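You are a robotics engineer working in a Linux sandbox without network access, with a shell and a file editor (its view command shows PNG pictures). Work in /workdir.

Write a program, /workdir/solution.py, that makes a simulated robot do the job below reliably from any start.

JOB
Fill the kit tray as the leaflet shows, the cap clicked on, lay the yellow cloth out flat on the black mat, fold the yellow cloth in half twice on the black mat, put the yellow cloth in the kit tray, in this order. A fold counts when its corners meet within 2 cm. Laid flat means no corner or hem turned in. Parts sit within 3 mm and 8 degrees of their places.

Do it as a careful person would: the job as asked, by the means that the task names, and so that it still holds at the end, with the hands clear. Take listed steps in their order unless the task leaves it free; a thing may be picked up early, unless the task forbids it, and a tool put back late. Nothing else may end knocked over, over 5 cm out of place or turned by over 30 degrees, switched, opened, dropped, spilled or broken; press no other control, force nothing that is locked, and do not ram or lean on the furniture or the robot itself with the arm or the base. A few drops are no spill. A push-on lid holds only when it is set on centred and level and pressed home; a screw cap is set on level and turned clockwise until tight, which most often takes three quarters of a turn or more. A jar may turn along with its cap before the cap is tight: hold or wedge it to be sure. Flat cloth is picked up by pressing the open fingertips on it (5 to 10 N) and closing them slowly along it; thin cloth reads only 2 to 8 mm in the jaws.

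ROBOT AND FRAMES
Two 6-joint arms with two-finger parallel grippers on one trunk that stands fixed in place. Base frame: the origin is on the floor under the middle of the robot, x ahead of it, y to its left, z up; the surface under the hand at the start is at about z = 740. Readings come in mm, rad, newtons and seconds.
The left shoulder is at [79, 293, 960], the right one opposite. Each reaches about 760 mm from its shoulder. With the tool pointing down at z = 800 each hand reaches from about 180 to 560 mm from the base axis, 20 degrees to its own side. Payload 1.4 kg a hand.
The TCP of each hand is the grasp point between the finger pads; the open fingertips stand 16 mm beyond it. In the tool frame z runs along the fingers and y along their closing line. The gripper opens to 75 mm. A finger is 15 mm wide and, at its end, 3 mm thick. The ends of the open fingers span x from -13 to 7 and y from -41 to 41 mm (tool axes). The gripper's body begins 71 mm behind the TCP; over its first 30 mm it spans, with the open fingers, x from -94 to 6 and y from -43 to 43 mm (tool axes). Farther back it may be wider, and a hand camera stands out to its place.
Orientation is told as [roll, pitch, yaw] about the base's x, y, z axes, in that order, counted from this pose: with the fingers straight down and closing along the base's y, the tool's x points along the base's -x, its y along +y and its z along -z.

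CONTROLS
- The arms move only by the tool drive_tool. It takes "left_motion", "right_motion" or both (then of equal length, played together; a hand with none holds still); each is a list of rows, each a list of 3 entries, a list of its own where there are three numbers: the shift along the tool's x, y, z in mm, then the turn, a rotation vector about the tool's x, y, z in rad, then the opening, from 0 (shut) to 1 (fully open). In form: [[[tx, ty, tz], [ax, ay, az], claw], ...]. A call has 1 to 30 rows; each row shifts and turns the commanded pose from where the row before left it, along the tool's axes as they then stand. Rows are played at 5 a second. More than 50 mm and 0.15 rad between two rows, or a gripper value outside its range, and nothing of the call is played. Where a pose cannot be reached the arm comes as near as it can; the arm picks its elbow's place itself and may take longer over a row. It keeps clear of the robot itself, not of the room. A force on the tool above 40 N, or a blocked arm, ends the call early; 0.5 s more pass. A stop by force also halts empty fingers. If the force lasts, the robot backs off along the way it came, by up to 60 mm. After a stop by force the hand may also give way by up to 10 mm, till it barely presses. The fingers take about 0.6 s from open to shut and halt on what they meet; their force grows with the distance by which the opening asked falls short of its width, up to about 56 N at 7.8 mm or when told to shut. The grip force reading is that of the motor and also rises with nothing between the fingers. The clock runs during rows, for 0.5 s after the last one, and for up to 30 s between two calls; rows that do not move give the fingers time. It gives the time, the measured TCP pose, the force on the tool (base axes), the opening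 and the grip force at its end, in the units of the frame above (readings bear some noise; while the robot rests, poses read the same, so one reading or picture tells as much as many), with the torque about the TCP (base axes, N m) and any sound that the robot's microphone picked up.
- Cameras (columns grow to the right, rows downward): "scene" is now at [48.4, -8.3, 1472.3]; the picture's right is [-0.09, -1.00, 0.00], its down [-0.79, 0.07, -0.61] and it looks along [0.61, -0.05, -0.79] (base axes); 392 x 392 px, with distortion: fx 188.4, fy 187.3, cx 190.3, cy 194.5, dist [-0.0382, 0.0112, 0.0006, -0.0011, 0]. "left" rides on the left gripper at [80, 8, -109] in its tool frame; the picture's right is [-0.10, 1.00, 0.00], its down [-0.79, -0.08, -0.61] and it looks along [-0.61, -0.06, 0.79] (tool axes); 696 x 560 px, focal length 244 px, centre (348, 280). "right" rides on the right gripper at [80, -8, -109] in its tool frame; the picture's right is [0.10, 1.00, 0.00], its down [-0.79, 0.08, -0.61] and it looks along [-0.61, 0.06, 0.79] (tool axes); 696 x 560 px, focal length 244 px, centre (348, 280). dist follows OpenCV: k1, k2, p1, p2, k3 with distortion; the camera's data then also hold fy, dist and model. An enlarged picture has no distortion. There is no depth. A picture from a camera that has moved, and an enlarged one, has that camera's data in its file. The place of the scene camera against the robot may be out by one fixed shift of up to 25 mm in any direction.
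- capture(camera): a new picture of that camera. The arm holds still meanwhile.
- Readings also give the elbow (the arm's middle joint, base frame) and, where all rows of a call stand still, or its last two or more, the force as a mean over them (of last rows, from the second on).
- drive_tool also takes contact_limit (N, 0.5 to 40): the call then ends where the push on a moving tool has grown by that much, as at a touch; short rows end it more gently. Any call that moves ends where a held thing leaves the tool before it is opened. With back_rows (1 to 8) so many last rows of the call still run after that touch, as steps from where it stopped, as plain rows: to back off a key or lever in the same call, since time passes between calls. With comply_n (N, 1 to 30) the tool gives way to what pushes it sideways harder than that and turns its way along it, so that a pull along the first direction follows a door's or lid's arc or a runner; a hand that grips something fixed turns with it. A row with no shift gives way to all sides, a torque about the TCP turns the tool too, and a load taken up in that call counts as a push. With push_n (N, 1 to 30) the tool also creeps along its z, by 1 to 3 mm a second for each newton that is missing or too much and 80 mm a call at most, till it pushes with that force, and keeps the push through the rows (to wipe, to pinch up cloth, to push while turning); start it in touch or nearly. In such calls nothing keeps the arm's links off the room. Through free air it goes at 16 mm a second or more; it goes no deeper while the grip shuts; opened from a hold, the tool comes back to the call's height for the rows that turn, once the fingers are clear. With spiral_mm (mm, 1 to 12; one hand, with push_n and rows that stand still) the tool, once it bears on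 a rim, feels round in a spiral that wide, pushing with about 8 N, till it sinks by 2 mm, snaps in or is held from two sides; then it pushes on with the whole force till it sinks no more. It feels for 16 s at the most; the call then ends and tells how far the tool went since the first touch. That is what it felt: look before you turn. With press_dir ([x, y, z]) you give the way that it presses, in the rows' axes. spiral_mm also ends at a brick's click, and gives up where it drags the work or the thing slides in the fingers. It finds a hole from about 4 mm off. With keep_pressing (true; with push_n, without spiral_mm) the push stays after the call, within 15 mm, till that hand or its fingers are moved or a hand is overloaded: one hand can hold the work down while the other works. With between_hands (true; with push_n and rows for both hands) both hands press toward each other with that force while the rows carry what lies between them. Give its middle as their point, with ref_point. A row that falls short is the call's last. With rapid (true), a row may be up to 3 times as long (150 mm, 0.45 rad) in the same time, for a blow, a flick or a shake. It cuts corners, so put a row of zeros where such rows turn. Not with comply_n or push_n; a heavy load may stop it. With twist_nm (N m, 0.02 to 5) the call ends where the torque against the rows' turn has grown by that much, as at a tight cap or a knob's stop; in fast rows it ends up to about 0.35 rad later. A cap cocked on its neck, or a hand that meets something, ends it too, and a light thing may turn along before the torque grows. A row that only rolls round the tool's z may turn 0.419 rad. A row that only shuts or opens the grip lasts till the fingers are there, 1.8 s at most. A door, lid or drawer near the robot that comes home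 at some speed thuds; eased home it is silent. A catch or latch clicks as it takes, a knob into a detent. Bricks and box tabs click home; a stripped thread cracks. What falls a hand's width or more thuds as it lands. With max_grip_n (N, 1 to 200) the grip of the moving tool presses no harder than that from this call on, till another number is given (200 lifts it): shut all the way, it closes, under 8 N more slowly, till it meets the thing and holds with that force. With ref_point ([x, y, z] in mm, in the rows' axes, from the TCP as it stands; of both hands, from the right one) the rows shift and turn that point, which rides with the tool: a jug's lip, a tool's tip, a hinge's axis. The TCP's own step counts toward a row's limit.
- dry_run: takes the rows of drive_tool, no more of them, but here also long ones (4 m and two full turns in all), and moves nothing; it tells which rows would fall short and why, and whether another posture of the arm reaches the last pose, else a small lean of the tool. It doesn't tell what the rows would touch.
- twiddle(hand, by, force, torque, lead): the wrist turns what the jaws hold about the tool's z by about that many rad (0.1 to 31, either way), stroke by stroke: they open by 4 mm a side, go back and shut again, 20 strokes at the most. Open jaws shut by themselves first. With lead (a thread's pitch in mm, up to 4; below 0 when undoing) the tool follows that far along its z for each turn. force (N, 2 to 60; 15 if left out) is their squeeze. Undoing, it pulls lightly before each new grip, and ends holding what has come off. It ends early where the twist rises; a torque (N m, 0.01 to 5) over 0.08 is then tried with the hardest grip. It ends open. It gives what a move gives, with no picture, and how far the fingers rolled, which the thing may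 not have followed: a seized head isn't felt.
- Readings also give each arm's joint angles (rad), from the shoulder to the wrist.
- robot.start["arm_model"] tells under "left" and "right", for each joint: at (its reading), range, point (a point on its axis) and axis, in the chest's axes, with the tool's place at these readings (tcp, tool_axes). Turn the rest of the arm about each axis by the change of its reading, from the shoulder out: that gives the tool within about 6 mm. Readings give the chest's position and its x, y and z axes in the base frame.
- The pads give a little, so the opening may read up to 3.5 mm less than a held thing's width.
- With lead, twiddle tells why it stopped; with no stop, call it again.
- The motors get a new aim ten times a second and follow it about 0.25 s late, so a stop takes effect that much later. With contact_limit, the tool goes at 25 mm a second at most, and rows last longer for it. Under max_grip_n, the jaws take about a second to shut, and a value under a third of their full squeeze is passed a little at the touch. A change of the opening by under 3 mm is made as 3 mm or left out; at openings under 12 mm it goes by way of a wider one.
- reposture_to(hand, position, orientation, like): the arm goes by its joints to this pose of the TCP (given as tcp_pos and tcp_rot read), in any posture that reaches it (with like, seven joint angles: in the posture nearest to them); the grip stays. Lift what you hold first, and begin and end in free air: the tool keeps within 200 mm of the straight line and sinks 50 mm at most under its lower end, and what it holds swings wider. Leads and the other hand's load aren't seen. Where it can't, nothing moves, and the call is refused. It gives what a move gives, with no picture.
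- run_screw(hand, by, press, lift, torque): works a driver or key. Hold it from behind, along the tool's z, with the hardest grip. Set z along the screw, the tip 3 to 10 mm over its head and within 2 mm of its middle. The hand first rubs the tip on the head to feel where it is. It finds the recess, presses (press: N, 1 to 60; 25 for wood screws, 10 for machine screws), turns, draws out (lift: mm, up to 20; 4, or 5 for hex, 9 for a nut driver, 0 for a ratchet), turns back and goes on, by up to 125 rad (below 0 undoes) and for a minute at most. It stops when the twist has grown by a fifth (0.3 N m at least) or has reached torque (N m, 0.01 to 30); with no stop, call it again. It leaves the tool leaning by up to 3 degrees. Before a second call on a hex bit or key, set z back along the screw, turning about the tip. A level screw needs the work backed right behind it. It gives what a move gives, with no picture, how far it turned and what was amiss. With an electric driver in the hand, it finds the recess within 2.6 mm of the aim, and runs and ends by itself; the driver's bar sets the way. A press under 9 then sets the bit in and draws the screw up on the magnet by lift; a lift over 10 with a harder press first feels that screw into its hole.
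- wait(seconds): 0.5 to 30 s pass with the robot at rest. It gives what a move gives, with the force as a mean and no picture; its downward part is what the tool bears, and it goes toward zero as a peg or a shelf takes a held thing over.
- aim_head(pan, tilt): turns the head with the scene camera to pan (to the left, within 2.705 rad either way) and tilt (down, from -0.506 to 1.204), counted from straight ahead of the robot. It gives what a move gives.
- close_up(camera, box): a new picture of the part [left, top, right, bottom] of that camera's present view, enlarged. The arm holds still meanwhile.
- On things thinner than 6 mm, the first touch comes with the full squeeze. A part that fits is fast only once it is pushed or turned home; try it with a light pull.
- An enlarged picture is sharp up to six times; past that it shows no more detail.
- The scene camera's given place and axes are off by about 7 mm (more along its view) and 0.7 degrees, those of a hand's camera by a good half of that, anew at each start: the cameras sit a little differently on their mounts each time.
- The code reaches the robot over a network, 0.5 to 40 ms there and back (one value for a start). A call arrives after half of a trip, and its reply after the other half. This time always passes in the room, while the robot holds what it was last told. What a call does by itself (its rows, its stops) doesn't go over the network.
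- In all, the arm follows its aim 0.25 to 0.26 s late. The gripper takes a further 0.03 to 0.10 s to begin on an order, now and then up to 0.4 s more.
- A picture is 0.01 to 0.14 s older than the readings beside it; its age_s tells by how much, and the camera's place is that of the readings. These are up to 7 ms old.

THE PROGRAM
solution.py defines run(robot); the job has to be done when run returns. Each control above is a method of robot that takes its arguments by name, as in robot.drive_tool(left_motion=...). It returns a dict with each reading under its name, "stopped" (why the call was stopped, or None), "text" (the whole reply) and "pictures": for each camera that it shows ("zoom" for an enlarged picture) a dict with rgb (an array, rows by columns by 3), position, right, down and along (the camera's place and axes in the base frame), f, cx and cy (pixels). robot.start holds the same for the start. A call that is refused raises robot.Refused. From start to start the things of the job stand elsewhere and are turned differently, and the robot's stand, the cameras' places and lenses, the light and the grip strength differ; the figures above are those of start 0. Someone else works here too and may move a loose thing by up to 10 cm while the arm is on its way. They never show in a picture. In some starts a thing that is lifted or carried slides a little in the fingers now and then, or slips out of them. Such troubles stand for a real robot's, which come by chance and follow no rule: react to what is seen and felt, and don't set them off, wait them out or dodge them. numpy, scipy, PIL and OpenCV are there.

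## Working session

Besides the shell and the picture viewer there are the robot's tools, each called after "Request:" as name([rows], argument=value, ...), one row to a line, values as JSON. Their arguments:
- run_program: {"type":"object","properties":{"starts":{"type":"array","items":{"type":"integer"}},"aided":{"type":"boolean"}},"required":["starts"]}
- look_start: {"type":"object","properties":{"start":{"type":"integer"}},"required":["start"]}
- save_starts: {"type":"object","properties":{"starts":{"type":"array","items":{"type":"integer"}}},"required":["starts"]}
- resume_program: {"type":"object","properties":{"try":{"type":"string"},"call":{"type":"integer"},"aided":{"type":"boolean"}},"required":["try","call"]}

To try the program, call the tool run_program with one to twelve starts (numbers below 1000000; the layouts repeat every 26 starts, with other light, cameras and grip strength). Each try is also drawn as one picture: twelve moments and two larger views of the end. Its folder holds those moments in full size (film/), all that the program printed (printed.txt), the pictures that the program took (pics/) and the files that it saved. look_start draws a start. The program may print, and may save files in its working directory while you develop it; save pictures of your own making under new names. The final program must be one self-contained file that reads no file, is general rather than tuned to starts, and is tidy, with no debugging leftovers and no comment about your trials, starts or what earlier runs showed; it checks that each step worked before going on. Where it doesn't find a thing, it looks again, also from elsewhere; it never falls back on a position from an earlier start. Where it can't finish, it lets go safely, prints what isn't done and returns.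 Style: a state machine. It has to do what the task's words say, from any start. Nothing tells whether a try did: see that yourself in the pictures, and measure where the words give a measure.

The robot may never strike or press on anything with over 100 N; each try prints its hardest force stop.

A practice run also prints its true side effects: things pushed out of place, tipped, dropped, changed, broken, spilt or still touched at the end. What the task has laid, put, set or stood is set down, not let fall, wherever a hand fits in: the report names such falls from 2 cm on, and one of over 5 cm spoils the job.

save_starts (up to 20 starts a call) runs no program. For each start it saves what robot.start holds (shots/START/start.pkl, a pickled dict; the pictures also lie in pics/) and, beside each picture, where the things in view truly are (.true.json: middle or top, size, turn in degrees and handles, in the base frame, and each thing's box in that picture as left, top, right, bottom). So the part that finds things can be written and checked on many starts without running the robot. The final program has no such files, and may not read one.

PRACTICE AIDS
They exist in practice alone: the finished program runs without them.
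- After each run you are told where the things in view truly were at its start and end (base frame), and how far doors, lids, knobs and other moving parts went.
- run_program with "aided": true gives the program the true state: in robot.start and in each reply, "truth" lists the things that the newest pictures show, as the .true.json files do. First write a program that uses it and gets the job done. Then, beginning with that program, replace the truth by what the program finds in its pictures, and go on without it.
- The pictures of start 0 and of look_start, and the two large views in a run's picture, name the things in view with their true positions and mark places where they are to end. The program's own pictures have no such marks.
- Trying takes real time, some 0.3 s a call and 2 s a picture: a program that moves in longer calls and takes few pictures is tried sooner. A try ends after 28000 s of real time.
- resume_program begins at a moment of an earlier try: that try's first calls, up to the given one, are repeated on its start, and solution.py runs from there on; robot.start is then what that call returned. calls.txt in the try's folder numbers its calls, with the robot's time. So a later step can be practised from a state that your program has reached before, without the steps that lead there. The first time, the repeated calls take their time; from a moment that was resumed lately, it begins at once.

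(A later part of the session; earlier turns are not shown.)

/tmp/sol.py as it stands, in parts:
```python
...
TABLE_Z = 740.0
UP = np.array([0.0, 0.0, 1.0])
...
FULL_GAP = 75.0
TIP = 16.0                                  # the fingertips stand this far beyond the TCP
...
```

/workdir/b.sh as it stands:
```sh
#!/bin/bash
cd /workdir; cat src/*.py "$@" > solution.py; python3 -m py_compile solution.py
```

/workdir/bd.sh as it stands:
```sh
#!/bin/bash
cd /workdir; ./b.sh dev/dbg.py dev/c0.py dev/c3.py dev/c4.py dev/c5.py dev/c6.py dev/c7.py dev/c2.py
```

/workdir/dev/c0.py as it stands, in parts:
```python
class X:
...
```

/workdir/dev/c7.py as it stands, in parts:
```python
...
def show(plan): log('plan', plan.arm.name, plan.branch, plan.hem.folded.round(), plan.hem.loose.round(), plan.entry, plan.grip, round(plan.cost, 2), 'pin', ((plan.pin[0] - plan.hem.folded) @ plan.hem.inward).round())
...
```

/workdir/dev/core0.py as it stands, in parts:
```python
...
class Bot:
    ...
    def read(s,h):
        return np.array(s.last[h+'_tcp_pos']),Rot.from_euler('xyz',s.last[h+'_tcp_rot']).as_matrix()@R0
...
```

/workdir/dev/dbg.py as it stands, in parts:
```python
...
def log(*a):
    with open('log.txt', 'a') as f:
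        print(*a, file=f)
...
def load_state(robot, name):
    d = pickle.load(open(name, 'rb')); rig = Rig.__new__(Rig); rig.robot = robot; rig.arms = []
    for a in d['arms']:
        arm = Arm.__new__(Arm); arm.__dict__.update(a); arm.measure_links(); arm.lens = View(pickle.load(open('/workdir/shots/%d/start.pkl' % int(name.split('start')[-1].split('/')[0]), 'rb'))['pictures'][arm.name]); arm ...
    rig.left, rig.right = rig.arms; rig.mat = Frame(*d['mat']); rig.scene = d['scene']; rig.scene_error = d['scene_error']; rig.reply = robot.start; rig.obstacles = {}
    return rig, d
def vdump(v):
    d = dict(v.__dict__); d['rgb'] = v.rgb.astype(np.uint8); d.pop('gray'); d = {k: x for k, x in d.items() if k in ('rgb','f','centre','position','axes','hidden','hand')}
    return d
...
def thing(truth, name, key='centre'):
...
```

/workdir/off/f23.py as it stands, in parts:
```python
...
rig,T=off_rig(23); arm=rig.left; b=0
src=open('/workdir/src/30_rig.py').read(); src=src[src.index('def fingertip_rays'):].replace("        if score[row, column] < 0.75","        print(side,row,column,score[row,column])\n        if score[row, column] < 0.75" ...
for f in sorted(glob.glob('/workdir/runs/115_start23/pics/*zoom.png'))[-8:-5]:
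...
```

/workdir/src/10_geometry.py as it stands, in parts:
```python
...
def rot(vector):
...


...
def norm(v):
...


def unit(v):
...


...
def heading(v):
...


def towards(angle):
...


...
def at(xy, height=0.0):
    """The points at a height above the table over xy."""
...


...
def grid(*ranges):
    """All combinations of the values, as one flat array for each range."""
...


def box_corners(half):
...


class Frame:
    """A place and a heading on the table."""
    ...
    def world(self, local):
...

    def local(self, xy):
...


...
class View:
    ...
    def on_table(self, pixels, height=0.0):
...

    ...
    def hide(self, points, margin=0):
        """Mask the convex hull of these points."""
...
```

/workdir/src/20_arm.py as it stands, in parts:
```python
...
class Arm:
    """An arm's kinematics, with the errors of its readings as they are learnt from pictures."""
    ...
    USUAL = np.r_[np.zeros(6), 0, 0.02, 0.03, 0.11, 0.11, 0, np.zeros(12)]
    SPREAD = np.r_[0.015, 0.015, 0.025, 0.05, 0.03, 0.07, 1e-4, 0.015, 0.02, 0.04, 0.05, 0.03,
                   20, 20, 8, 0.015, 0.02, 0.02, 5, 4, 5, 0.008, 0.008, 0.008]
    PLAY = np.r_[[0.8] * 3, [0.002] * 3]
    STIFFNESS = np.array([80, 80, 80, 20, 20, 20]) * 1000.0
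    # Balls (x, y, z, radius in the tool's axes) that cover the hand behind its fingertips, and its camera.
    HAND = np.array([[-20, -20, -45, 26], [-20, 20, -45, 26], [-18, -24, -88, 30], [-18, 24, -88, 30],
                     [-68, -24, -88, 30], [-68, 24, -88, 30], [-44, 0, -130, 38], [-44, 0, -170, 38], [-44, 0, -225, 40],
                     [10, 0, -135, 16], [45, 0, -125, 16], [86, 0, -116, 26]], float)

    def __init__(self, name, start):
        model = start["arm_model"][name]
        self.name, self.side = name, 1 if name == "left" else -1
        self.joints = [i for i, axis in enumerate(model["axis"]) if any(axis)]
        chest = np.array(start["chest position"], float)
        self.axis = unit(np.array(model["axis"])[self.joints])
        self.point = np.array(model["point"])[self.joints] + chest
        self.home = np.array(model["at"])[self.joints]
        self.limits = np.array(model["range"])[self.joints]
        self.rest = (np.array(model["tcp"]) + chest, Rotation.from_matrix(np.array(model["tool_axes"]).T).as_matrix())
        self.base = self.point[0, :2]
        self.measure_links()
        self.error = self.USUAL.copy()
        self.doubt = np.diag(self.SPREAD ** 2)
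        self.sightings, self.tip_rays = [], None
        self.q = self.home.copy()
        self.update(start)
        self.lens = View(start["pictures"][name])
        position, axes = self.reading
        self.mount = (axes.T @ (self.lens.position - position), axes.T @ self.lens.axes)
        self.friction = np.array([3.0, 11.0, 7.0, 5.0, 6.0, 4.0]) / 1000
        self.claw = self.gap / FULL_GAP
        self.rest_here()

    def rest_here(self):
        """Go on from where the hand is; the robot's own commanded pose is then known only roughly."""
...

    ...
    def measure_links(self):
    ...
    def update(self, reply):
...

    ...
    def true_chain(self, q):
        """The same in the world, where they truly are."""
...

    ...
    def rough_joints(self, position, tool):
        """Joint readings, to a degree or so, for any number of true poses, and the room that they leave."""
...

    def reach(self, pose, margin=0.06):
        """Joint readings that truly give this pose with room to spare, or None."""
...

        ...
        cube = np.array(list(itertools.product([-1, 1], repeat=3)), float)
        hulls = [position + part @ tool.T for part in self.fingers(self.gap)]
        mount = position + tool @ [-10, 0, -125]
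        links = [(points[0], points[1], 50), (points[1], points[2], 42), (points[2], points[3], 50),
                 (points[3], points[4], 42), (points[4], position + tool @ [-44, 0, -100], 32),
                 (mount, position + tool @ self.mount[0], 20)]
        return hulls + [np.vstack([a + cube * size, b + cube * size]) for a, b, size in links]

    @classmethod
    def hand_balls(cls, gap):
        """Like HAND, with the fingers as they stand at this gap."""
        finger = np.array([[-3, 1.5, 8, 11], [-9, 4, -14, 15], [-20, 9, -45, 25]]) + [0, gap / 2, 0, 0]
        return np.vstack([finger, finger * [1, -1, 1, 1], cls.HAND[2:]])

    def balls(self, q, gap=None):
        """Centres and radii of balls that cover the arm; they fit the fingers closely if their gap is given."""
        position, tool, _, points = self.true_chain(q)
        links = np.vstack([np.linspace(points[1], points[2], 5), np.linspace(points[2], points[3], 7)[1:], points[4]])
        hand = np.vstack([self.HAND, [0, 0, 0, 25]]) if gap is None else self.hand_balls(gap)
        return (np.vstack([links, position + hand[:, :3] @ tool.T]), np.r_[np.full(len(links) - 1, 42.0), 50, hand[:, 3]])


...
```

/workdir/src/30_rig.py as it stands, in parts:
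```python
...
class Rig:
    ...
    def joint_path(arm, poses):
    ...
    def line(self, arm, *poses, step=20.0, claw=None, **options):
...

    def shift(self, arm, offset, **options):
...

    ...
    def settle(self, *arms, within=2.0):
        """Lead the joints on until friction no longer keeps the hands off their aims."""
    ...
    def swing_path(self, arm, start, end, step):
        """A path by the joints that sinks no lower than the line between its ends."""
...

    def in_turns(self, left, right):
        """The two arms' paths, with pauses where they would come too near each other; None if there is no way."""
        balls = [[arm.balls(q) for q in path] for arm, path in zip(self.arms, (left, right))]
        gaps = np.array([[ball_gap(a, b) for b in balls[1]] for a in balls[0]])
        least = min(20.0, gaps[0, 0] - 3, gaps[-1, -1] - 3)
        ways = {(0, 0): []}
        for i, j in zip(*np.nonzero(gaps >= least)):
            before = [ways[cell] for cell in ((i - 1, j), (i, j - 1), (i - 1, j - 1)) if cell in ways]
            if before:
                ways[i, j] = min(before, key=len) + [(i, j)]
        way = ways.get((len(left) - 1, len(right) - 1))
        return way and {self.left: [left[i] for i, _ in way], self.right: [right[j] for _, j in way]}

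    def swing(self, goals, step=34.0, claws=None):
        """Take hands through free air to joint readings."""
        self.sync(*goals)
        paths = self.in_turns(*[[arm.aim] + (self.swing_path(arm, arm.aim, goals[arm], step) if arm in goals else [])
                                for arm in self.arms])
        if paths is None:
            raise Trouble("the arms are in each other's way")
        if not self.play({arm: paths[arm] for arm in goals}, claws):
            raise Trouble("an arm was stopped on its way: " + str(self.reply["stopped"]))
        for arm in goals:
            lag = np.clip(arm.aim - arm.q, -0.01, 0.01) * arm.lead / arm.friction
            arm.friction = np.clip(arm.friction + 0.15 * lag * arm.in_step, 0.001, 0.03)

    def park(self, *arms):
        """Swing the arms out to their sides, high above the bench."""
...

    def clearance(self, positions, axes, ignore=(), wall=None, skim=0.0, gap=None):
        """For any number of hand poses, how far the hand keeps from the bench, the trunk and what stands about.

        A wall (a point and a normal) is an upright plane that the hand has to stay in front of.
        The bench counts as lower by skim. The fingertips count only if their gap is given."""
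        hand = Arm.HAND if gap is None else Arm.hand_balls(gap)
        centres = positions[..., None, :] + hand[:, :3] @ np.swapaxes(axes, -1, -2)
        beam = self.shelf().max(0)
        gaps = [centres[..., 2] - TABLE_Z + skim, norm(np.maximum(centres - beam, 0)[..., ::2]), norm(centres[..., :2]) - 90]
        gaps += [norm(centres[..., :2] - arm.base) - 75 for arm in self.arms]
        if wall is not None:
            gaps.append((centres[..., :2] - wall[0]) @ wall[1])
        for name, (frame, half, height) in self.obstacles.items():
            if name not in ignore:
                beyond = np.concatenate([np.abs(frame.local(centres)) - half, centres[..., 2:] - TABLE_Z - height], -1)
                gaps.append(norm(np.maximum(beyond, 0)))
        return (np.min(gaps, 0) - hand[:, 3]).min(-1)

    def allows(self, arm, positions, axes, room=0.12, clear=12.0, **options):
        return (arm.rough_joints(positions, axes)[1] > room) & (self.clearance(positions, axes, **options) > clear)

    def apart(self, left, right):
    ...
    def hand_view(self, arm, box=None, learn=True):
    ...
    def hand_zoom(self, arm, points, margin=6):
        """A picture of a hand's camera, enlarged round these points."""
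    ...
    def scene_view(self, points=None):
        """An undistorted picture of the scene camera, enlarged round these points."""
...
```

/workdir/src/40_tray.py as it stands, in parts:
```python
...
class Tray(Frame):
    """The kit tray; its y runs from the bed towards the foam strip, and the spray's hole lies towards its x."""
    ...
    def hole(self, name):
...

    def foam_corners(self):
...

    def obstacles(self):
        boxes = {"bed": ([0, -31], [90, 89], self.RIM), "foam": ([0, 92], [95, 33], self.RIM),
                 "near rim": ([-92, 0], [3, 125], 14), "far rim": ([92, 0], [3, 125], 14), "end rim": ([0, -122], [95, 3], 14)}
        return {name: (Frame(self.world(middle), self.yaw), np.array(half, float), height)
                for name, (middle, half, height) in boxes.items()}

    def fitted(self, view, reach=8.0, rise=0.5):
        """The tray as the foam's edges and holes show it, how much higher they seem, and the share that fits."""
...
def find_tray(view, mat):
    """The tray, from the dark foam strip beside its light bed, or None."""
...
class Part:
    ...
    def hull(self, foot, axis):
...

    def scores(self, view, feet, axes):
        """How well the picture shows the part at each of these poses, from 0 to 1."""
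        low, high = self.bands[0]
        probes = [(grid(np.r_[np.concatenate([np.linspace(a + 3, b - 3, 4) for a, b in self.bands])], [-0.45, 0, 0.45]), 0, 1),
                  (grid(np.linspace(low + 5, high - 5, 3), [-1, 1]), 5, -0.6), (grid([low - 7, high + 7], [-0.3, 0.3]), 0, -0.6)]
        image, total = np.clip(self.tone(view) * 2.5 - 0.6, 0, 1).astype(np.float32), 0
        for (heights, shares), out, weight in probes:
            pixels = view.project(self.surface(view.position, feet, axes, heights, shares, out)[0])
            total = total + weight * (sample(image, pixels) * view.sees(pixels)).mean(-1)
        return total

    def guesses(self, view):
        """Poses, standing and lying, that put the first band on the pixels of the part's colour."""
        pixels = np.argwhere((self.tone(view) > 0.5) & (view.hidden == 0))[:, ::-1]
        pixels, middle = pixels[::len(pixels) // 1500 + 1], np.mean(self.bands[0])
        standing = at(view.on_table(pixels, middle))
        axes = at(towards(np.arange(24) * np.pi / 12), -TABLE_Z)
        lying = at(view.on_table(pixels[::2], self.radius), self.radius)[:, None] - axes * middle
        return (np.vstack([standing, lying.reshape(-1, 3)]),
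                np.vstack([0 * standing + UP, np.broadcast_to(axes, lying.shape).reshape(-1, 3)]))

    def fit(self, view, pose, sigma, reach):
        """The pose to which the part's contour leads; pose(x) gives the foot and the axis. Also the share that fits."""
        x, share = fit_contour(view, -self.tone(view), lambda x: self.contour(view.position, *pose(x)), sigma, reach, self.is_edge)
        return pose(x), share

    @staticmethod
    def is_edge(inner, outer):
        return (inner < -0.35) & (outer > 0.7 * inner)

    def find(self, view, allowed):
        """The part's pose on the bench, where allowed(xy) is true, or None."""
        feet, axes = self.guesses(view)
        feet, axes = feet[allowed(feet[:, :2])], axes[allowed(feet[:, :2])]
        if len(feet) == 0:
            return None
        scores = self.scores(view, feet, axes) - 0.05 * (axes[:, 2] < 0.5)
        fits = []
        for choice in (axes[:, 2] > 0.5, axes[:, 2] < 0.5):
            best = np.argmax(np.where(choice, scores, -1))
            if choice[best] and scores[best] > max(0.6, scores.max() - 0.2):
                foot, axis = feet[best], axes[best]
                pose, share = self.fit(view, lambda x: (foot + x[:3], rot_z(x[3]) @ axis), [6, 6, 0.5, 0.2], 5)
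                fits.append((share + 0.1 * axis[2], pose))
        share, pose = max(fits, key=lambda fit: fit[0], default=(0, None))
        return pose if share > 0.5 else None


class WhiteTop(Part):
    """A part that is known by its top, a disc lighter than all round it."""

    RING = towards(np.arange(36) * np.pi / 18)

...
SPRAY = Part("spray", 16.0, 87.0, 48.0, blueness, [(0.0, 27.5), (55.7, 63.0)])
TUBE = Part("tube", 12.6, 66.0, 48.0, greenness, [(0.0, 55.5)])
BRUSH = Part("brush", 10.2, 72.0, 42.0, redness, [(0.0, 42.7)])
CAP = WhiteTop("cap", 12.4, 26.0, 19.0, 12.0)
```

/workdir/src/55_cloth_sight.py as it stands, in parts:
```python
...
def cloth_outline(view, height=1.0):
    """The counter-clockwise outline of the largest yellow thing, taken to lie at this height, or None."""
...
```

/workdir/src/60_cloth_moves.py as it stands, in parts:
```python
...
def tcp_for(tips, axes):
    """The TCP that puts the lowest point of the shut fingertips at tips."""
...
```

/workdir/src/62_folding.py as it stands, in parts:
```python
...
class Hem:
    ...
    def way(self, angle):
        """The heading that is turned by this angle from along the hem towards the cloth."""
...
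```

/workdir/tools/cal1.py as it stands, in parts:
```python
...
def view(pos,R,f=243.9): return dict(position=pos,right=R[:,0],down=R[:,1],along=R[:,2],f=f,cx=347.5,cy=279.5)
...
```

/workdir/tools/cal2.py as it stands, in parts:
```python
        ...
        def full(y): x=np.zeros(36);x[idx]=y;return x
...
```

View /workdir/view/a.png

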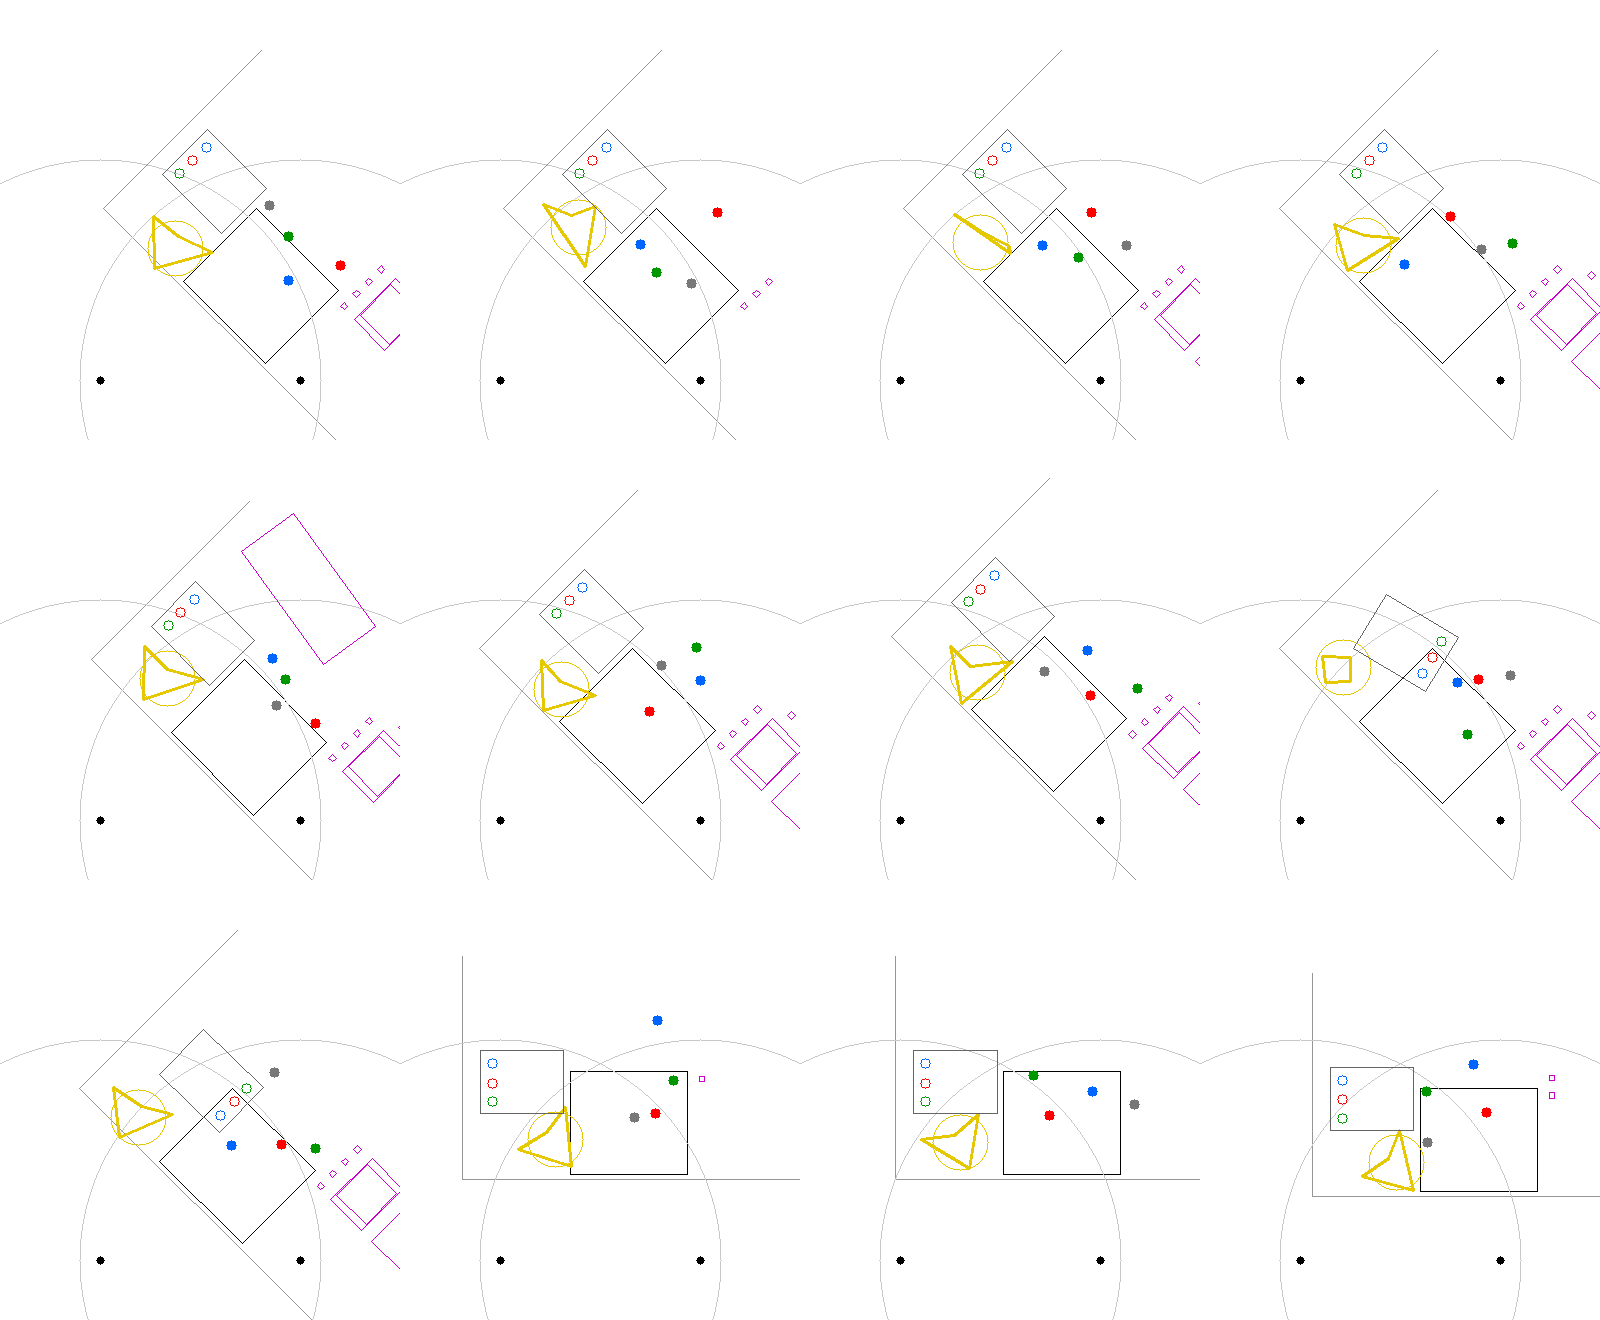

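```bash
cd /workdir; python3 - <<'E'
import re
def sub(path, old, new, count=1):
    s = open(path).read(); assert old in s, (path, old[:50]); open(path, 'w').write(s.replace(old, new, count))
# finer fingers, load
sub('src/20_arm.py', '''    @classmethod
    def hand_balls(cls, gap):
        """Like HAND, with the fingers as they stand at this gap."""
        finger = np.array([[-3, 1.5, 8, 11], [-9, 4, -14, 15], [-20, 9, -45, 25]]) + [0, gap / 2, 0, 0]
        return np.vstack([finger, finger * [1, -1, 1, 1], cls.HAND[2:]])
''', '''    @classmethod
    def hand_balls(cls, gap):
        """Like HAND, with the fingers as they stand at this gap."""
        finger = cls.FINGER + [0, gap / 2, 0, 0]
        return np.vstack([finger, finger * [1, -1, 1, 1], cls.HAND[2:]])
''')
sub('src/20_arm.py', '''[10, 0, -135, 16], [45, 0, -125, 16], [86, 0, -116, 26]], float)
''', '''[10, 0, -135, 16], [45, 0, -125, 16], [86, 0, -116, 26]], float)
    FINGER = np.array([[-9, 2, 10, 7], [1, 2, 10, 7], [-16, 4, -8, 9], [-1, 4, -8, 9], [-25, 6, -28, 11], [-4, 6, -28, 11],
                       [-34, 9, -50, 15], [-8, 9, -50, 15]], float)
''')
sub('src/20_arm.py', '''        self.claw = self.gap / FULL_GAP
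        self.rest_here()
''', '''        self.claw = self.gap / FULL_GAP
        self.load = np.empty((0, 4))
        self.rest_here()
''')
sub('src/30_rig.py', '''    def in_turns(self''', '''    @staticmethod
    def raised(arm, q, rise):
        """Joint readings with the hand higher by rise, and drawn in as far as that takes."""
        position, axes = arm.true_chain(q)[:2]
        inward = np.r_[unit(arm.base - position[:2]), 0]
        lifted = (arm.reach((position + UP * rise + inward * pull, axes), 0.0) for pull in np.arange(0, 2 * rise, 15))
        return next((found for found in lifted if found is not None), q)

    def route(self, arm, end, step, gap):
        """A path by the joints on which the hand and its load keep clear of what stands about."""
        best = (-np.inf, None)
        for first, last in sorted(itertools.product((0, 50, 100, 160), repeat=2), key=sum):
            stops = [arm.aim, self.raised(arm, arm.aim, first), self.raised(arm, end, last), end]
            path = [q for a, b in zip(stops, stops[1:]) if a is not b for q in self.swing_path(arm, a, b, step)] or [end]
            dense = np.linspace([arm.aim] + path[:-1], path, 4).swapaxes(0, 1).reshape(-1, 6)
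            positions, axes = map(np.array, zip(*(arm.true_chain(q)[:2] for q in dense)))
            gaps = self.clearance(positions, axes, gap=gap, load=arm.load)
            from_ends = [gaps[i] - 4 + 0.15 * norm(positions - positions[i]) for i in (0, -1)]
            spare = (gaps - np.minimum(np.min(from_ends, 0), 22)).min()
            if spare > best[0]:
                best = (spare, path)
            if spare >= 0:
                break
        return best[1]

    def in_turns(self''')
sub('src/30_rig.py', '''        paths = self.in_turns(*[[arm.aim] + (self.swing_path(arm, arm.aim, goals[arm], step) if arm in goals else [])
                                for arm in self.arms])
''', '''        gaps = {arm: max(arm.gap, (claws or {}).get(arm, 0) * FULL_GAP) for arm in goals}
        paths = self.in_turns(*[[arm.aim] + (self.route(arm, goals[arm], step, gaps[arm]) if arm in goals else [])
                                for arm in self.arms])
''')
sub('src/30_rig.py', '''skim=0.0, gap=None):''', '''skim=0.0, gap=None, load=()):''')
sub('src/30_rig.py', '''        hand = Arm.HAND if gap is None else Arm.hand_balls(gap)
''', '''        hand = np.vstack([Arm.HAND if gap is None else Arm.hand_balls(gap), *load])
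''')
sub('src/30_rig.py', '''        return (arm.rough_joints(positions, axes)[1] > room) & (self.clearance(positions, axes, **options) > clear)
''', '''        positions = np.broadcast_to(positions, axes.shape[:-1])
        good = np.array(arm.rough_joints(positions, axes)[1] > room)
        good[good] = self.clearance(positions[good], axes[good], **options) > clear
        return good
''')
sub('src/40_tray.py', '''        standing = at(view.on_table(pixels, middle))
''', '''        standing = view.on_table(pixels, middle)
        standing = at(standing + unit(standing - view.position[:2]) * self.radius)
''')
sub('dev/dbg.py', "arm.measure_links();", "arm.measure_links(); arm.load = np.empty((0, 4));")
E
grep -n "allows(" src/*.py | cut -c1-190; python3 off/det.py | grep -v hand; sed -n 1,60p src/55_cloth_sight.py
```

```text
src/30_rig.py:191:    def allows(self, arm, positions, axes, room=0.12, clear=12.0, **options):
src/60_cloth_moves.py:43:        good = np.all([self.rig.allows(arm, tcp_for(at(xy, h), axes), axes) for h in (0, 50)], 0)
src/60_cloth_moves.py:85:            good = np.all([self.rig.allows(arm, tcp_for(at(points, h), axes), axes) for h in (0, 60)], (0, 2))
src/60_cloth_moves.py:194:        good[good] = self.rig.allows(arm, tcp_for(tips[arm], axes[good]), axes[good], 0.16, 13, wall=walls(tips)[arm])
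src/62_folding.py:84:        good = np.all([self.rig.allows(arm, jaw_tcp(xy, height, axes, gap), axes, 0.13, 8, skim=14, **options)
src/62_folding.py:123:        return self.rig.allows(plan.arm, *map(np.array, zip(*plan.poses)), 0.1, 8, skim=14).all()
src/62_folding.py:158:            good = np.all([rig.allows(other, tcp_for(at(xy, h), axes), axes, skim=8) for h in (0, 62)], 0)
14 wide 0.4 {tray: [[-0.3 1.6 0.1]] spray: [[1.5 -1.2]] tube: [[4.2 -0.8]] brush: [[1.6 0.4]] cap: [[-3.7 0.0]]}
14 tile 0.3 {spray: [[1.8 -0.9|1.9 -1.0]] brush: [[1.0 -0.8|1.2 -0.9|1.4 -0.7|0.7 -1.2]] cap: [[-2.0 0.0|-1.8 -0.1|-1.7 -0.1|-1.7 -0.0]] tube: [[2.0 -0.2|2.1 -0.2|2.1 -0.0]] tray: [[-1.0 2.0 0.1]]}
17 wide 0.3 {tray: [[-0.7 0.3 0.3]] spray: [[2.5 2.0]] cap: [[-0.5 0.3]]}
17 tile 0.3 {tube: [[0.0 -0.9]] brush: [[1.8 0.1|1.8 0.3|1.8 0.2]] spray: [[2.6 2.0|2.7 2.0|2.5 1.9]] cap: [[-1.3 0.0|-1.3 0.1|-229.9 64.7]] tray: [[-1.6 1.0 0.3]]}
20 wide 0.4 {tray: [[-1.4 0.1 0.1]] spray: [[2.4 -1.3]] tube: [[0.3 -0.2]] brush: [[1.5 -0.8]] cap: [[-3.3 0.9]]}
20 tile 0.3 {tube: [[0.5 -0.0|0.6 -0.1]] brush: [[0.6 -0.2|0.8 -0.3]] cap: [[-1.7 0.4|-1.9 0.4]] spray: [[2.6 -0.8]] tray: [[-1.6 0.4 0.1]]}
25 wide 0.3 {tray: [[-2.0 -0.8 0.0]] spray: [[0.2 0.2]] tube: [[0.9 -1.0]] brush: [[1.3 -1.4]] cap: [[-1.2 0.7]]}
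25 tile 0.3 {spray: [[0.3 0.1|0.3 0.0|0.3 0.1|0.3 0.2]] tube: [[0.9 -0.6|0.8 -0.6]] brush: [[0.6 -0.7|0.6 -0.7|0.6 -0.6|0.5 -0.7]] tray: [[-2.5 -0.6 0.0|-2.5 -0.6 -0.0|-2.5 -0.6 -0.0]] cap: [[-1.1 0.6|-1.0 0.7|-1.1 0.6]]}
3 wide 0.3 {tray: [[-1.6 0.1 -0.0]] spray: [[0.3 -0.8]] tube: [[0.1 -0.1]] brush: [[1.1 -1.3]] cap: [[-1.6 0.6]]}
3 tile 0.3 {spray: [[0.5 -0.8|0.6 -0.7|0.6 -0.8|0.5 -0.8]] tube: [[0.3 -0.3|0.5 -0.3|0.4 -0.4|0.4 -0.5]] brush: [[0.6 -0.4|0.7 -0.4]] cap: [[-1.2 0.5|-1.3 0.5|-1.3 0.5]] tray: [[-248.4 -146.7 -0.0|-1.2 0.8 0.1]]}

# ---------------------------------------------------------------- seeing cloth

OUTLINE_BLUR = 1.5                          # outlines in pictures lie this far outside the cloth


def yellowness(rgb):
    return (np.minimum(rgb[..., 0], 1.5 * rgb[..., 1]) - rgb[..., 2] - np.maximum(rgb[..., 1] - rgb[..., 0], 0)) / (rgb.mean(-1) + 30)


def resample(contour, step=1.0):
    """Evenly spaced points along a closed contour."""
    closed = np.vstack([contour, contour[:1]])
    way = np.r_[0, np.cumsum(norm(np.diff(closed, axis=0)))]
    marks = np.arange(0, way[-1] - step / 2, step)
    return np.stack([np.interp(marks, way, values) for values in closed.T], -1)


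def area(contour):
    return cross2(contour, np.roll(contour, -1, 0)).sum() / 2


def cloth_outline(view, height=1.0):
    """The counter-clockwise outline of the largest yellow thing, taken to lie at this height, or None."""
    zoom = 3
    shade = cv2.resize(yellowness(view.rgb), None, fx=zoom, fy=zoom, interpolation=cv2.INTER_CUBIC)
    mask = cv2.morphologyEx((shade > 0.6).astype(np.uint8), cv2.MORPH_OPEN, np.ones((3, 3)))
    contours = cv2.findContours(mask, cv2.RETR_EXTERNAL, cv2.CHAIN_APPROX_NONE)[0]
    outlines = [view.on_table((contour[:, 0] + 0.5) / zoom - 0.5, height) for contour in contours]
    outline = max(outlines, key=lambda points: abs(area(points)), default=None)
    if outline is None or abs(area(outline)) < 2500:
        return None
    outline = ndimage.gaussian_filter1d(outline, 1.5, axis=0, mode="wrap")
    return resample(outline if area(outline) > 0 else outline[::-1])


class Corner:
    """A jutting point of an outline, with the lines of the two edges that meet there."""

    def __init__(self, outline, index):
        self.index, self.xy = index, outline[index]
        lines, self.waver = [], 0.0
        for sense in (1, -1):
            points = outline[(index + sense * np.arange(4, 22)) % len(outline)]
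            middle = points.mean(0)
            along = np.linalg.svd(points - middle)[2][0]
            along = along * np.sign(along @ (middle - self.xy))
            self.waver = max(self.waver, np.std(cross2(along, points - middle)))
            lines.append((middle, along))
        (a, self.ahead), (b, self.behind) = lines
        self.angle = (heading(self.behind) - heading(self.ahead)) % (2 * np.pi)
        self.inward = towards(heading(self.ahead) + self.angle / 2)
        apex = a + self.ahead * cross2(b - a, self.behind) / max(cross2(self.ahead, self.behind), 0.05)
        self.blunt = norm(outline - apex).min()
        self.trueness = float(np.exp(-((self.angle - np.pi / 2) / 0.35) ** 2 - (self.blunt / 1.5) ** 2 - (self.waver / 0.6) ** 2))


def find_corners(outline):
    before, after = np.roll(outline, 9, 0) - outline, np.roll(outline, -9, 0) - outline
    bend = np.arctan2(cross2(-before, after), np.sum(-before * after, -1))
```

```bash
cd /workdir; python3 - <<'E'
def sub(path, old, new, count=1):
    s = open(path).read(); assert old in s, (path, old[:50]); open(path, 'w').write(s.replace(old, new, count))
sub('src/40_tray.py', '''    def scores(self, view, feet, axes):
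        """How well''', '''    def balls(self, foot, axis):
        heights = np.linspace(self.radius - 4, self.height - self.radius + 4, 4)
        return np.c_[foot + axis * heights[:, None], np.full(4, self.radius + 2)]

    def obstacle(self, foot, axis):
        middle, length = foot + axis * self.height / 2, self.height / 2 * norm(axis[:2])
        top = max(foot[2], foot[2] + axis[2] * self.height) + self.radius * norm(axis[:2])
        return Frame(middle[:2], heading(axis)), np.array([max(length, self.radius), self.radius]), top - TABLE_Z

    def scores(self, view, feet, axes):
        """How well''')
sub('src/40_tray.py', '''CAP = WhiteTop("cap", 12.4, 26.0, 19.0, 12.0)''', '''CAP = WhiteTop("cap", 12.4, 26.0, 19.0, 12.0)
PARTS = (SPRAY, TUBE, BRUSH, CAP)
CAP_SEAT = 67.0                             # the height of the cap's rim on the spray''')
sub('src/40_tray.py', '''    def obstacles(self):''', '''    def hull(self):
        return np.vstack([at(self.world(box_corners(self.HALF)), height) for height in (0, self.RIM)])

    def obstacles(self):''')
E
cat > src/58_bench.py <<'E'


# ---------------------------------------------------------------- what stands where

class Bench:
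    """Keeps track of the tray, the parts and the cloth, and tells the rig what to keep clear of."""

    TILES = [(60, -110), (60, 110), (240, -110), (240, 110), (-90, -110), (-90, 110), (240, 340), (-20, 340), (60, -300)]

    def __init__(self, rig):
        self.rig, self.tray, self.cloth = rig, None, None
        self.poses = {}
        self.publish()

    def publish(self):
        mat = self.rig.mat
        boxes = {"back of the bench": (Frame(mat.world([650, 100]), mat.yaw), np.array([300, 600]), 300),
                 "side of the bench": (Frame(mat.world([100, -520]), mat.yaw), np.array([270, 290]), 40)}
        boxes.update({part.name: part.obstacle(*pose) for part, pose in self.poses.items()})
        if self.tray is not None:
            boxes.update(self.tray.obstacles())
        self.rig.obstacles = boxes

    def put(self, part, pose):
        self.poses.pop(part, None)
        if pose is not None:
            self.poses[part] = pose
        self.publish()

    def on_bench(self, xy):
        return (np.abs(self.rig.mat.local(xy) - [130, 60]) < [305, 460]).all(-1)

    def seat(self, part):
        """Where the part belongs."""
        if part is CAP:
            foot, axis = self.poses[SPRAY]
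            return foot + axis * CAP_SEAT, axis
        return at(self.tray.hole(part.name), Tray.FLOOR), UP

    def seated(self, part):
        return part in self.poses and norm(self.poses[part][0] - self.seat(part)[0]) < 3

    def wide_view(self):
        return self.rig.scene_view(at(self.rig.mat.world([130, 110] + box_corners([290, 400]))))

    def look_at_tray(self):
        """True if the scene camera shows the tray; what sits in it goes along with it."""
        before = self.tray
        inside = [part for part in self.poses if self.seated(part)] if before else []
        for rough in (before, None):
            rough = rough or find_tray(self.wide_view(), self.rig.mat)
            if rough is not None:
                view = self.rig.scene_view(rough.foam_corners())
                for part in inside:
                    view.hide(part.hull(at(rough.world(before.local(self.poses[part][0])), self.poses[part][0][2] - TABLE_Z), UP))
                tray, _, share = rough.fitted(view)
                if share > 0.5:
                    self.move_tray(tray)
                    return True
        return False

    def move_tray(self, tray):
        inside = [part for part in PARTS if self.tray and self.seated(part)]
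        self.tray = tray
        for part in inside:
            self.poses[part] = self.seat(part)
        self.publish()

    def spot(self, part, view, near=None, within=130.0):
        """The pose of a loose part in a picture, or None."""
        if part is CAP:
            for other, pose in self.poses.items():
                if other is not CAP:
                    view.hide(other.hull(*pose))

        def allowed(xy):
            outside = (np.abs(self.tray.local(xy)) > Tray.HALF + 5).any(-1)
            return self.on_bench(xy) & outside & (near is None or norm(xy - near[:2]) < within)

        return part.find(view, allowed)

    def tile(self, xy, half=130):
        return self.rig.scene_view(np.vstack([at(xy[:2] + box_corners([half, half]), height) for height in (0, 60)]))

    def look_for(self, parts):
        """Find these loose parts with the scene camera; gives those that it does not show."""
        tiles, views = [self.rig.mat.world(tile) for tile in self.TILES], {}
        for part in parts:
            last = self.poses.get(part)
            order = range(len(tiles)) if last is None else np.argsort(norm(tiles - last[0][:2]))
            self.put(part, None)
            for i in order:
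                if i not in views:
                    views[i] = self.tile(tiles[i])
                rough = self.spot(part, views[i])
                pose = rough and self.spot(part, self.tile(rough[0], 70), rough[0], 40)
                if pose:
                    self.put(part, pose)
                    break
        return [part for part in parts if part not in self.poses]

    def look_at_cloth(self):
        self.cloth = cloth_outline(self.wide_view(), 8)
        return self.cloth is not None
E
cat > src/59_parts.py <<'E'


# ---------------------------------------------------------------- handling the parts

class Hold:
    """A way for an arm to hold a part: the hand's pose at the part's place, and how far along it the TCP lies."""

    def __init__(self, arm, part, pose, axes, along):
        self.arm, self.part, self.pose, self.axes, self.along = arm, part, pose, axes, along

    def hand(self, pose=None):
        return PartHands.tcp(self.part, pose or self.pose, self.axes, self.along), self.axes


class PartHands:
    """Picks up the parts, stands them on the bench, and puts them in their places."""

    TILTS = np.arange(-9, 13) * 0.1
    STAND_OFF = 70.0

    def __init__(self, rig, bench):
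        self.rig, self.bench = rig, bench
        self.inside = None

    @staticmethod
    def tcp(part, pose, axes, along):
        """The TCP for a hold; the fingertips stay off the bench."""
        position = pose[0] + pose[1] * np.asarray(along)[..., None]
        lowest = tcp_for(at([0, 0], 3), axes)[..., 2]
        return position + UP * np.maximum(lowest - position[..., 2], 0)[..., None]

    def along(self, part):
        """How far from the part's foot the TCP lies at each tilt, so that the fingertips stay above the foam."""
        tips = 3.0 if part is CAP else Tray.FOAM - Tray.FLOOR + 3
        return tips + TIP * np.cos(self.TILTS) + 10 * np.abs(np.sin(self.TILTS))

    def holds(self, arm, part, pose, rise):
        """For each tilt of the hand against the part, the cost (inf if there is none) and the axes of the best hold."""
        foot, axis = pose
        swings = np.arange(-9, 10) * 0.2 if axis[2] > 0.7 else np.zeros(2)
        facings = at(towards(heading(foot[:2] - arm.base) + swings), -TABLE_Z) if axis[2] > 0.7 else np.array([UP, -UP])
        cosine, sine = np.cos(self.TILTS)[:, None, None], np.sin(self.TILTS)[:, None, None]
        x, z = -facings * cosine - axis * sine, facings * sine - axis * cosine
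        axes = np.stack([x, np.cross(z, x), z], -1)
        position = self.tcp(part, pose, axes, self.along(part)[:, None])
        stations = np.array([position, position + UP * rise, position - z * self.STAND_OFF])
        room = arm.rough_joints(stations, axes)[1].min(0)
        good, clear = room > 0.08, np.zeros(room.shape)
        ignore = (part.name, "foam", "near rim", "far rim") + ("spray",) * (part is CAP and rise > 30)
        clear[good] = self.rig.clearance(stations[:, good], axes[good], ignore, skim=8, gap=2 * part.radius + 22).min(0)
        cost = 0.06 * swings ** 2 + 0.04 / np.maximum(room, 0.01) + 3 / np.maximum(clear, 0.1)
        cost = np.where(good & (clear > 5), cost, np.inf)
        best = cost.argmin(1)
        return cost.min(1) + 0.5 * (self.TILTS - 0.25) ** 2, axes[np.arange(len(best)), best]

    def plan(self, part, source, target, rise):
        """The cost and the holds at both ends for taking a part from one pose to another with one hand."""
        best = (np.inf, None, None)
        for arm in self.rig.arms:
            ends = [self.holds(arm, part, source, 25), self.holds(arm, part, target, rise)]
            cost = ends[0][0] + ends[1][0]
            i = cost.argmin()
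            if cost[i] < best[0]:
                best = (cost[i], *(Hold(arm, part, pose, end[1][i], self.along(part)[i]) for pose, end in zip((source, target), ends)))
        return best

    def free_spots(self, part):
        """Places on the mat where a part can stand well apart from everything else."""
        spots = self.rig.mat.world(np.stack(grid(np.arange(-110, 141, 50), np.arange(-150, 151, 50)), -1))
        gaps = [norm(np.maximum(np.abs(frame.local(spots)) - half, 0))
                for name, (frame, half, _) in self.rig.obstacles.items() if name != part.name]
        gaps.append(norm(spots[:, None] - self.bench.cloth).min(1))
        return spots[np.min(gaps, 0) > 50]

    def plan_relay(self, part, spots, target=None):
        """The holds for standing the part on that one of the spots from which it is best taken on to the target."""
        source, best = self.bench.poses[part], (np.inf, None, None)
        for xy in spots:
            cost, *holds = self.plan(part, source, (at(xy), UP), 25)
            if cost < best[0] and target is not None:
                cost += min(self.plan(part, (at(xy), UP), target, 40)[0], 10 + norm(xy - target[0][:2]) / 100)
            best = min(best, (cost + norm(xy - source[0][:2]) / 1000, *holds), key=lambda option: option[0])
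        return best[1:]

    def sight(self, hold):
        """Look at the part from before it; its pose, or None."""
        arm, part = hold.arm, hold.part
        around = np.vstack([part.hull(*hold.pose) + np.r_[offset, 0] for offset in box_corners([18, 18])])
        return (self.bench.spot(part, self.rig.hand_zoom(arm, around), hold.pose[0], 35)
                or self.bench.spot(part, self.rig.hand_view(arm, learn=False), hold.pose[0]))

    def pick(self, hold):
        """True if the hand has lifted the part."""
        rig, arm, part = self.rig, hold.arm, hold.part
        back, opening = hold.axes[:, 2] * self.STAND_OFF, (2 * part.radius + 22) / FULL_GAP
        rig.swing({arm: rig.joint_path(arm, [(hold.hand()[0] - back, hold.axes)])[0]}, claws={arm: opening})
        pose = self.sight(hold)
        log('   sight', part.name, pose and (pose[0] - hold.pose[0]).round(1))
        if pose is None or norm(pose[0] - hold.pose[0]) > 20 or pose[1] @ hold.pose[1] < 0.97:
            return False
        position, axes = hold.hand(pose)
        rig.line(arm, (position - back * 0.7, axes), (position - back * 0.2, axes), step=12)
        rig.line(arm, (position, axes), step=7)
        rig.settle(arm, within=1.5)
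        hand = arm.pose
        rig.grip({arm: 0}, 7, max_grip_n=18)
        log('   gap', arm.gap, 'miss', (hand[0] - position).round(1))
        if abs(arm.gap - 2 * part.radius + 1) > 4:
            self.release(arm, part)
            return False
        self.bench.put(part, None)
        self.take_in(arm, part, ((pose[0] - hand[0]) @ hand[1] * [1, 0, 1], unit(pose[1] @ hand[1] * [1, 0, 1])))
        return rig.shift(arm, UP * 25, step=8)

    def take_in(self, arm, part, inside):
        """Note the part's pose in the tool's axes."""
        self.inside, arm.load = inside, part.balls(*inside)

    def held(self, hand):
        return hand[0] + hand[1] @ self.inside[0], hand[1] @ self.inside[1]

    def hand_for(self, axes, pose):
        """The hand's pose, with about these axes, that brings the held part to this pose."""
        axis = axes @ self.inside[1]
        axes = rot(unit(np.cross(axis, pose[1])) * np.arccos(np.clip(axis @ pose[1], -1, 1))) @ axes
        return pose[0] - axes @ self.inside[0], axes

    def measure(self, arm, part, view):
        """See how the part sits in the fingers; False if it is not there."""
        hand, (foot, axis) = view.hand, self.inside
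        grip = -(foot @ axis)

        def pose(x):
            turned = rot([x[4], x[3], 0]) @ axis
            return hand[0] + hand[1] @ (foot + (axis - turned) * grip + x[:3]), hand[1] @ turned

        (seen, direction), share = part.fit(view, pose, [3, 1, 3, 0.08, 0.01], 6)
        log('   in hand', ((seen - hand[0]) @ hand[1] - foot).round(1), np.degrees(np.cross(axis, direction @ hand[1])).round(1), round(share, 2))
        if share > 0.4:
            self.take_in(arm, part, ((seen - hand[0]) @ hand[1], direction @ hand[1]))
        return share > 0.4

    def release(self, arm, part):
        rig = self.rig
        rig.grip({arm: (2 * part.radius + 20) / FULL_GAP}, 4, max_grip_n=200)
        arm.load = np.empty((0, 4))
        position, axes = arm.goal
        rig.line(arm, (position - axes[:, 2] * self.STAND_OFF, axes), step=12)

    def bring(self, hold, height):
        """Carry the part to this height above its new place; False if it was lost on the way."""
        rig, arm = self.rig, hold.arm
        rig.swing({arm: rig.joint_path(arm, [self.hand_for(hold.axes, (hold.pose[0] + UP * height, hold.pose[1]))])[0]}, step=25)
        return arm.gap > 2 * hold.part.radius - 6

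    def set_down(self, hold):
        rig, arm, part = self.rig, hold.arm, hold.part
        if not self.bring(hold, 25):
            return False
        self.measure(arm, part, rig.hand_zoom(arm, part.hull(*self.held(arm.pose)), 25))
        rig.line(arm, self.hand_for(hold.axes, (hold.pose[0] + UP * 8, hold.pose[1])), step=8)
        rig.settle(arm)
        rig.line(arm, self.hand_for(hold.axes, (hold.pose[0] - UP * 3, hold.pose[1])), step=3)
        self.bench.put(part, (at(self.held(arm.pose)[0]), hold.pose[1]))
        self.release(arm, part)
        return True

    def aim_at_hole(self, arm, part):
        """Look at the held part and the foam together; the mouth of the part's hole, or None."""
        tray, pose = self.bench.tray, self.held(arm.pose)
        view = self.rig.hand_zoom(arm, np.vstack([tray.foam_corners(), part.hull(*pose)]))
        SNAP(view)
        if not self.measure(arm, part, view):
            return None
        for other, place in [(part, self.held(view.hand)), *self.bench.poses.items()]:
            view.hide(other.hull(*place))
        seen, rise, share = tray.fitted(view, 8, 3)
        log('   hole', (seen.hole(part.name) - tray.hole(part.name)).round(1), round(rise, 1), round(share, 2))
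        return at(seen.hole(part.name), Tray.FOAM + rise) if share > 0.45 else None

    def insert(self, hold):
        rig, arm, part = self.rig, hold.arm, hold.part
        depth = Tray.FOAM - Tray.FLOOR
        if not self.bring(hold, depth + 15):
            return False
        for height in (6, 3):
            mouth = self.aim_at_hole(arm, part)
            if mouth is None:
                return False
            rig.line(arm, self.hand_for(hold.axes, (mouth + UP * height, UP)), step=4)
            rig.settle(arm, within=0.7)
            log('   above', (self.held(arm.pose)[0] - mouth).round(1)); TRUTH(part)
        rig.line(arm, self.hand_for(hold.axes, (mouth - UP * 9, UP)), step=3)
        log('   entering', (self.held(arm.pose)[0] - mouth).round(1), arm.force)
        if self.held(arm.pose)[0][2] > mouth[2] - 4:
            self.feel_in(arm, 6, 4)
            log('   felt', (self.held(arm.pose)[0] - mouth).round(1), arm.force)
        foot = self.held(arm.pose)[0]
        rig.line(arm, self.hand_for(hold.axes, (np.r_[foot[:2], mouth[2] - depth - 2], UP)), step=4)
        log('   in', (self.held(arm.pose)[0] - mouth).round(1), arm.force)
        self.bench.put(part, self.bench.seat(part))
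        self.release(arm, part)
        return True

    def feel_in(self, arm, push, width):
        down = (-UP @ arm.reading[1]).tolist()
        self.rig.grip({arm: arm.claw}, 3, push_n=push, spiral_mm=width, press_dir=down)
E
cat > dev/p2.py <<'E'
NAMES = dict(spray='screen spray', tube='swab tube', brush='dust brush', cap='spray cap')
G = {}
def SNAP(v, name=''):
    G['n'] = G.get('n', 0) + 1; cv2.imwrite(f"s{G['n']:02d}_{name}.png", v.rgb[..., ::-1].astype(np.uint8)); pickle.dump(vdump(v), open(f"v{G['n']:02d}.pkl", 'wb'))
def TRUTH(part):
    T = G['x'].robot.close_up(camera=G['arm'].name, box=[0, 0, 696, 560])['truth']; t = thing(T, NAMES[part.name]); b = thing(T, 'kit tray', 'top') or G.get('b'); G['b'] = b
    if not (t and b): return log('      no truth')
    tr = Tray(b['top'][:2], np.radians(b['yaw'] + 90)); tr = Tray(tr.world([0, 31]), tr.yaw)
    ref = tr.hole(part.name) if part is not CAP else np.array(thing(T, 'screen spray')['centre'][:2])
    log('      true', (t['centre'][:2] - ref).round(1), t['centre'][2] - 740 - part.height / 2, {k: v for k, v in t.items() if k not in ('name', 'centre', 'size', 'yaw', 'box')}, b['top'], b['yaw'])
def start_no(): return int(os.getcwd().split('start')[-1])
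E
cat > dev/p3.py <<'E'
@guard
def run(robot):
    x = G['x'] = X(robot, f'/workdir/runs/115_start{start_no()}/state.pkl'); rig = x.rig; B = Bench(rig); P = PartHands(rig, B)
    SNAP(rig.scene_view(at(rig.mat.world([[430, -60], [430, 260]] * 2), [20, 20, 280, 280])), 'leaflet')
    t0 = time.process_time(); log(B.look_at_tray(), B.look_at_cloth(), B.look_for(PARTS), round(time.process_time() - t0))
    for part in (SPRAY, TUBE, BRUSH):
        for _ in range(3):
            t0 = time.process_time(); cost, a, b = P.plan(part, B.poses[part], B.seat(part), 40); direct = a is not None
            if not direct: a, b = P.plan_relay(part, P.free_spots(part), B.seat(part))
            if a is None: log('no plan', part.name); break
            G['arm'] = a.arm; log(part.name, 'direct' if direct else 'relay', a.arm.name, round(cost, 2), 'tilt', round(np.arccos(-a.axes[2, 2]), 2), b.pose[0].round(), 'cpu', round(time.process_time() - t0, 1))
            rig.park(rig.other(a.arm))
            if not P.pick(a): log('pick failed'); rig.park(a.arm); B.look_for([part]); continue
            ok = P.insert(b) if direct else P.set_down(b); log('  done', ok); TRUTH(part)
            if direct: break
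    rig.park(*rig.arms); SNAP(B.wide_view())
E
./b.sh dev/dbg.py dev/c0.py dev/p2.py dev/p3.py
```

```text
(no output)
```

Request:
resume_program(try="115_start14", call=51, aided=true)

```text
start 14: the program ran to its end; ended at 215 s after 104 calls; force stops 0; side effects: care swabs on the floor; picture: runs/118_start14/film.png
truly, at the start (base frame, mm): screen spray middle [640.0, -219.0, 784.0], turned -47.0 degrees; dust brush middle [585.0, -173.0, 776.0], turned 101.0 degrees; swab tube middle [591.0, -88.0, 773.0], turned 122.0 degrees; spray cap middle [489.0, -113.0, 753.0], turned 57.0 degrees; yellow cloth middle [362.0, 198.0, 759.0], its own corners [[320.0, 298.0, 741.0], [368.0, 220.0, 741.0], [449.0, 172.0, 757.0], [278.0, 156.0, 741.0]], 30% lying open; black mat top [422.0, -135.0, 740.0], turned -90.0 degrees; kit tray top [545.0, 154.0, 744.0], turned -90.0 degrees; kit tray middle [545.0, 185.0, 755.0], turned -90.0 degrees; thumb nut middle [555.0, -355.0, 745.0], turned -90.0 degrees; thumb nut middle [607.0, -355.0, 745.0], turned -90.0 degrees; face plate middle [635.0, -470.0, 755.0], turned -90.0 degrees; panel rest middle [635.0, -470.0, 746.0], turned -90.0 degrees
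truly, at the end (base frame, mm): screen spray middle [578.0, 273.0, 787.0], turned 116.0 degrees; dust brush middle [519.0, 270.0, 780.0], turned 175.0 degrees; spray cap middle [489.0, -113.0, 753.0], turned 57.0 degrees; yellow cloth middle [356.0, 197.0, 757.0], its own corners [[320.0, 299.0, 741.0], [367.0, 219.0, 741.0], [429.0, 178.0, 760.0], [268.0, 143.0, 741.0]], 32% lying open; black mat top [422.0, -135.0, 740.0], turned -90.0 degrees; kit tray top [525.0, 148.0, 744.0], turned -88.0 degrees
```

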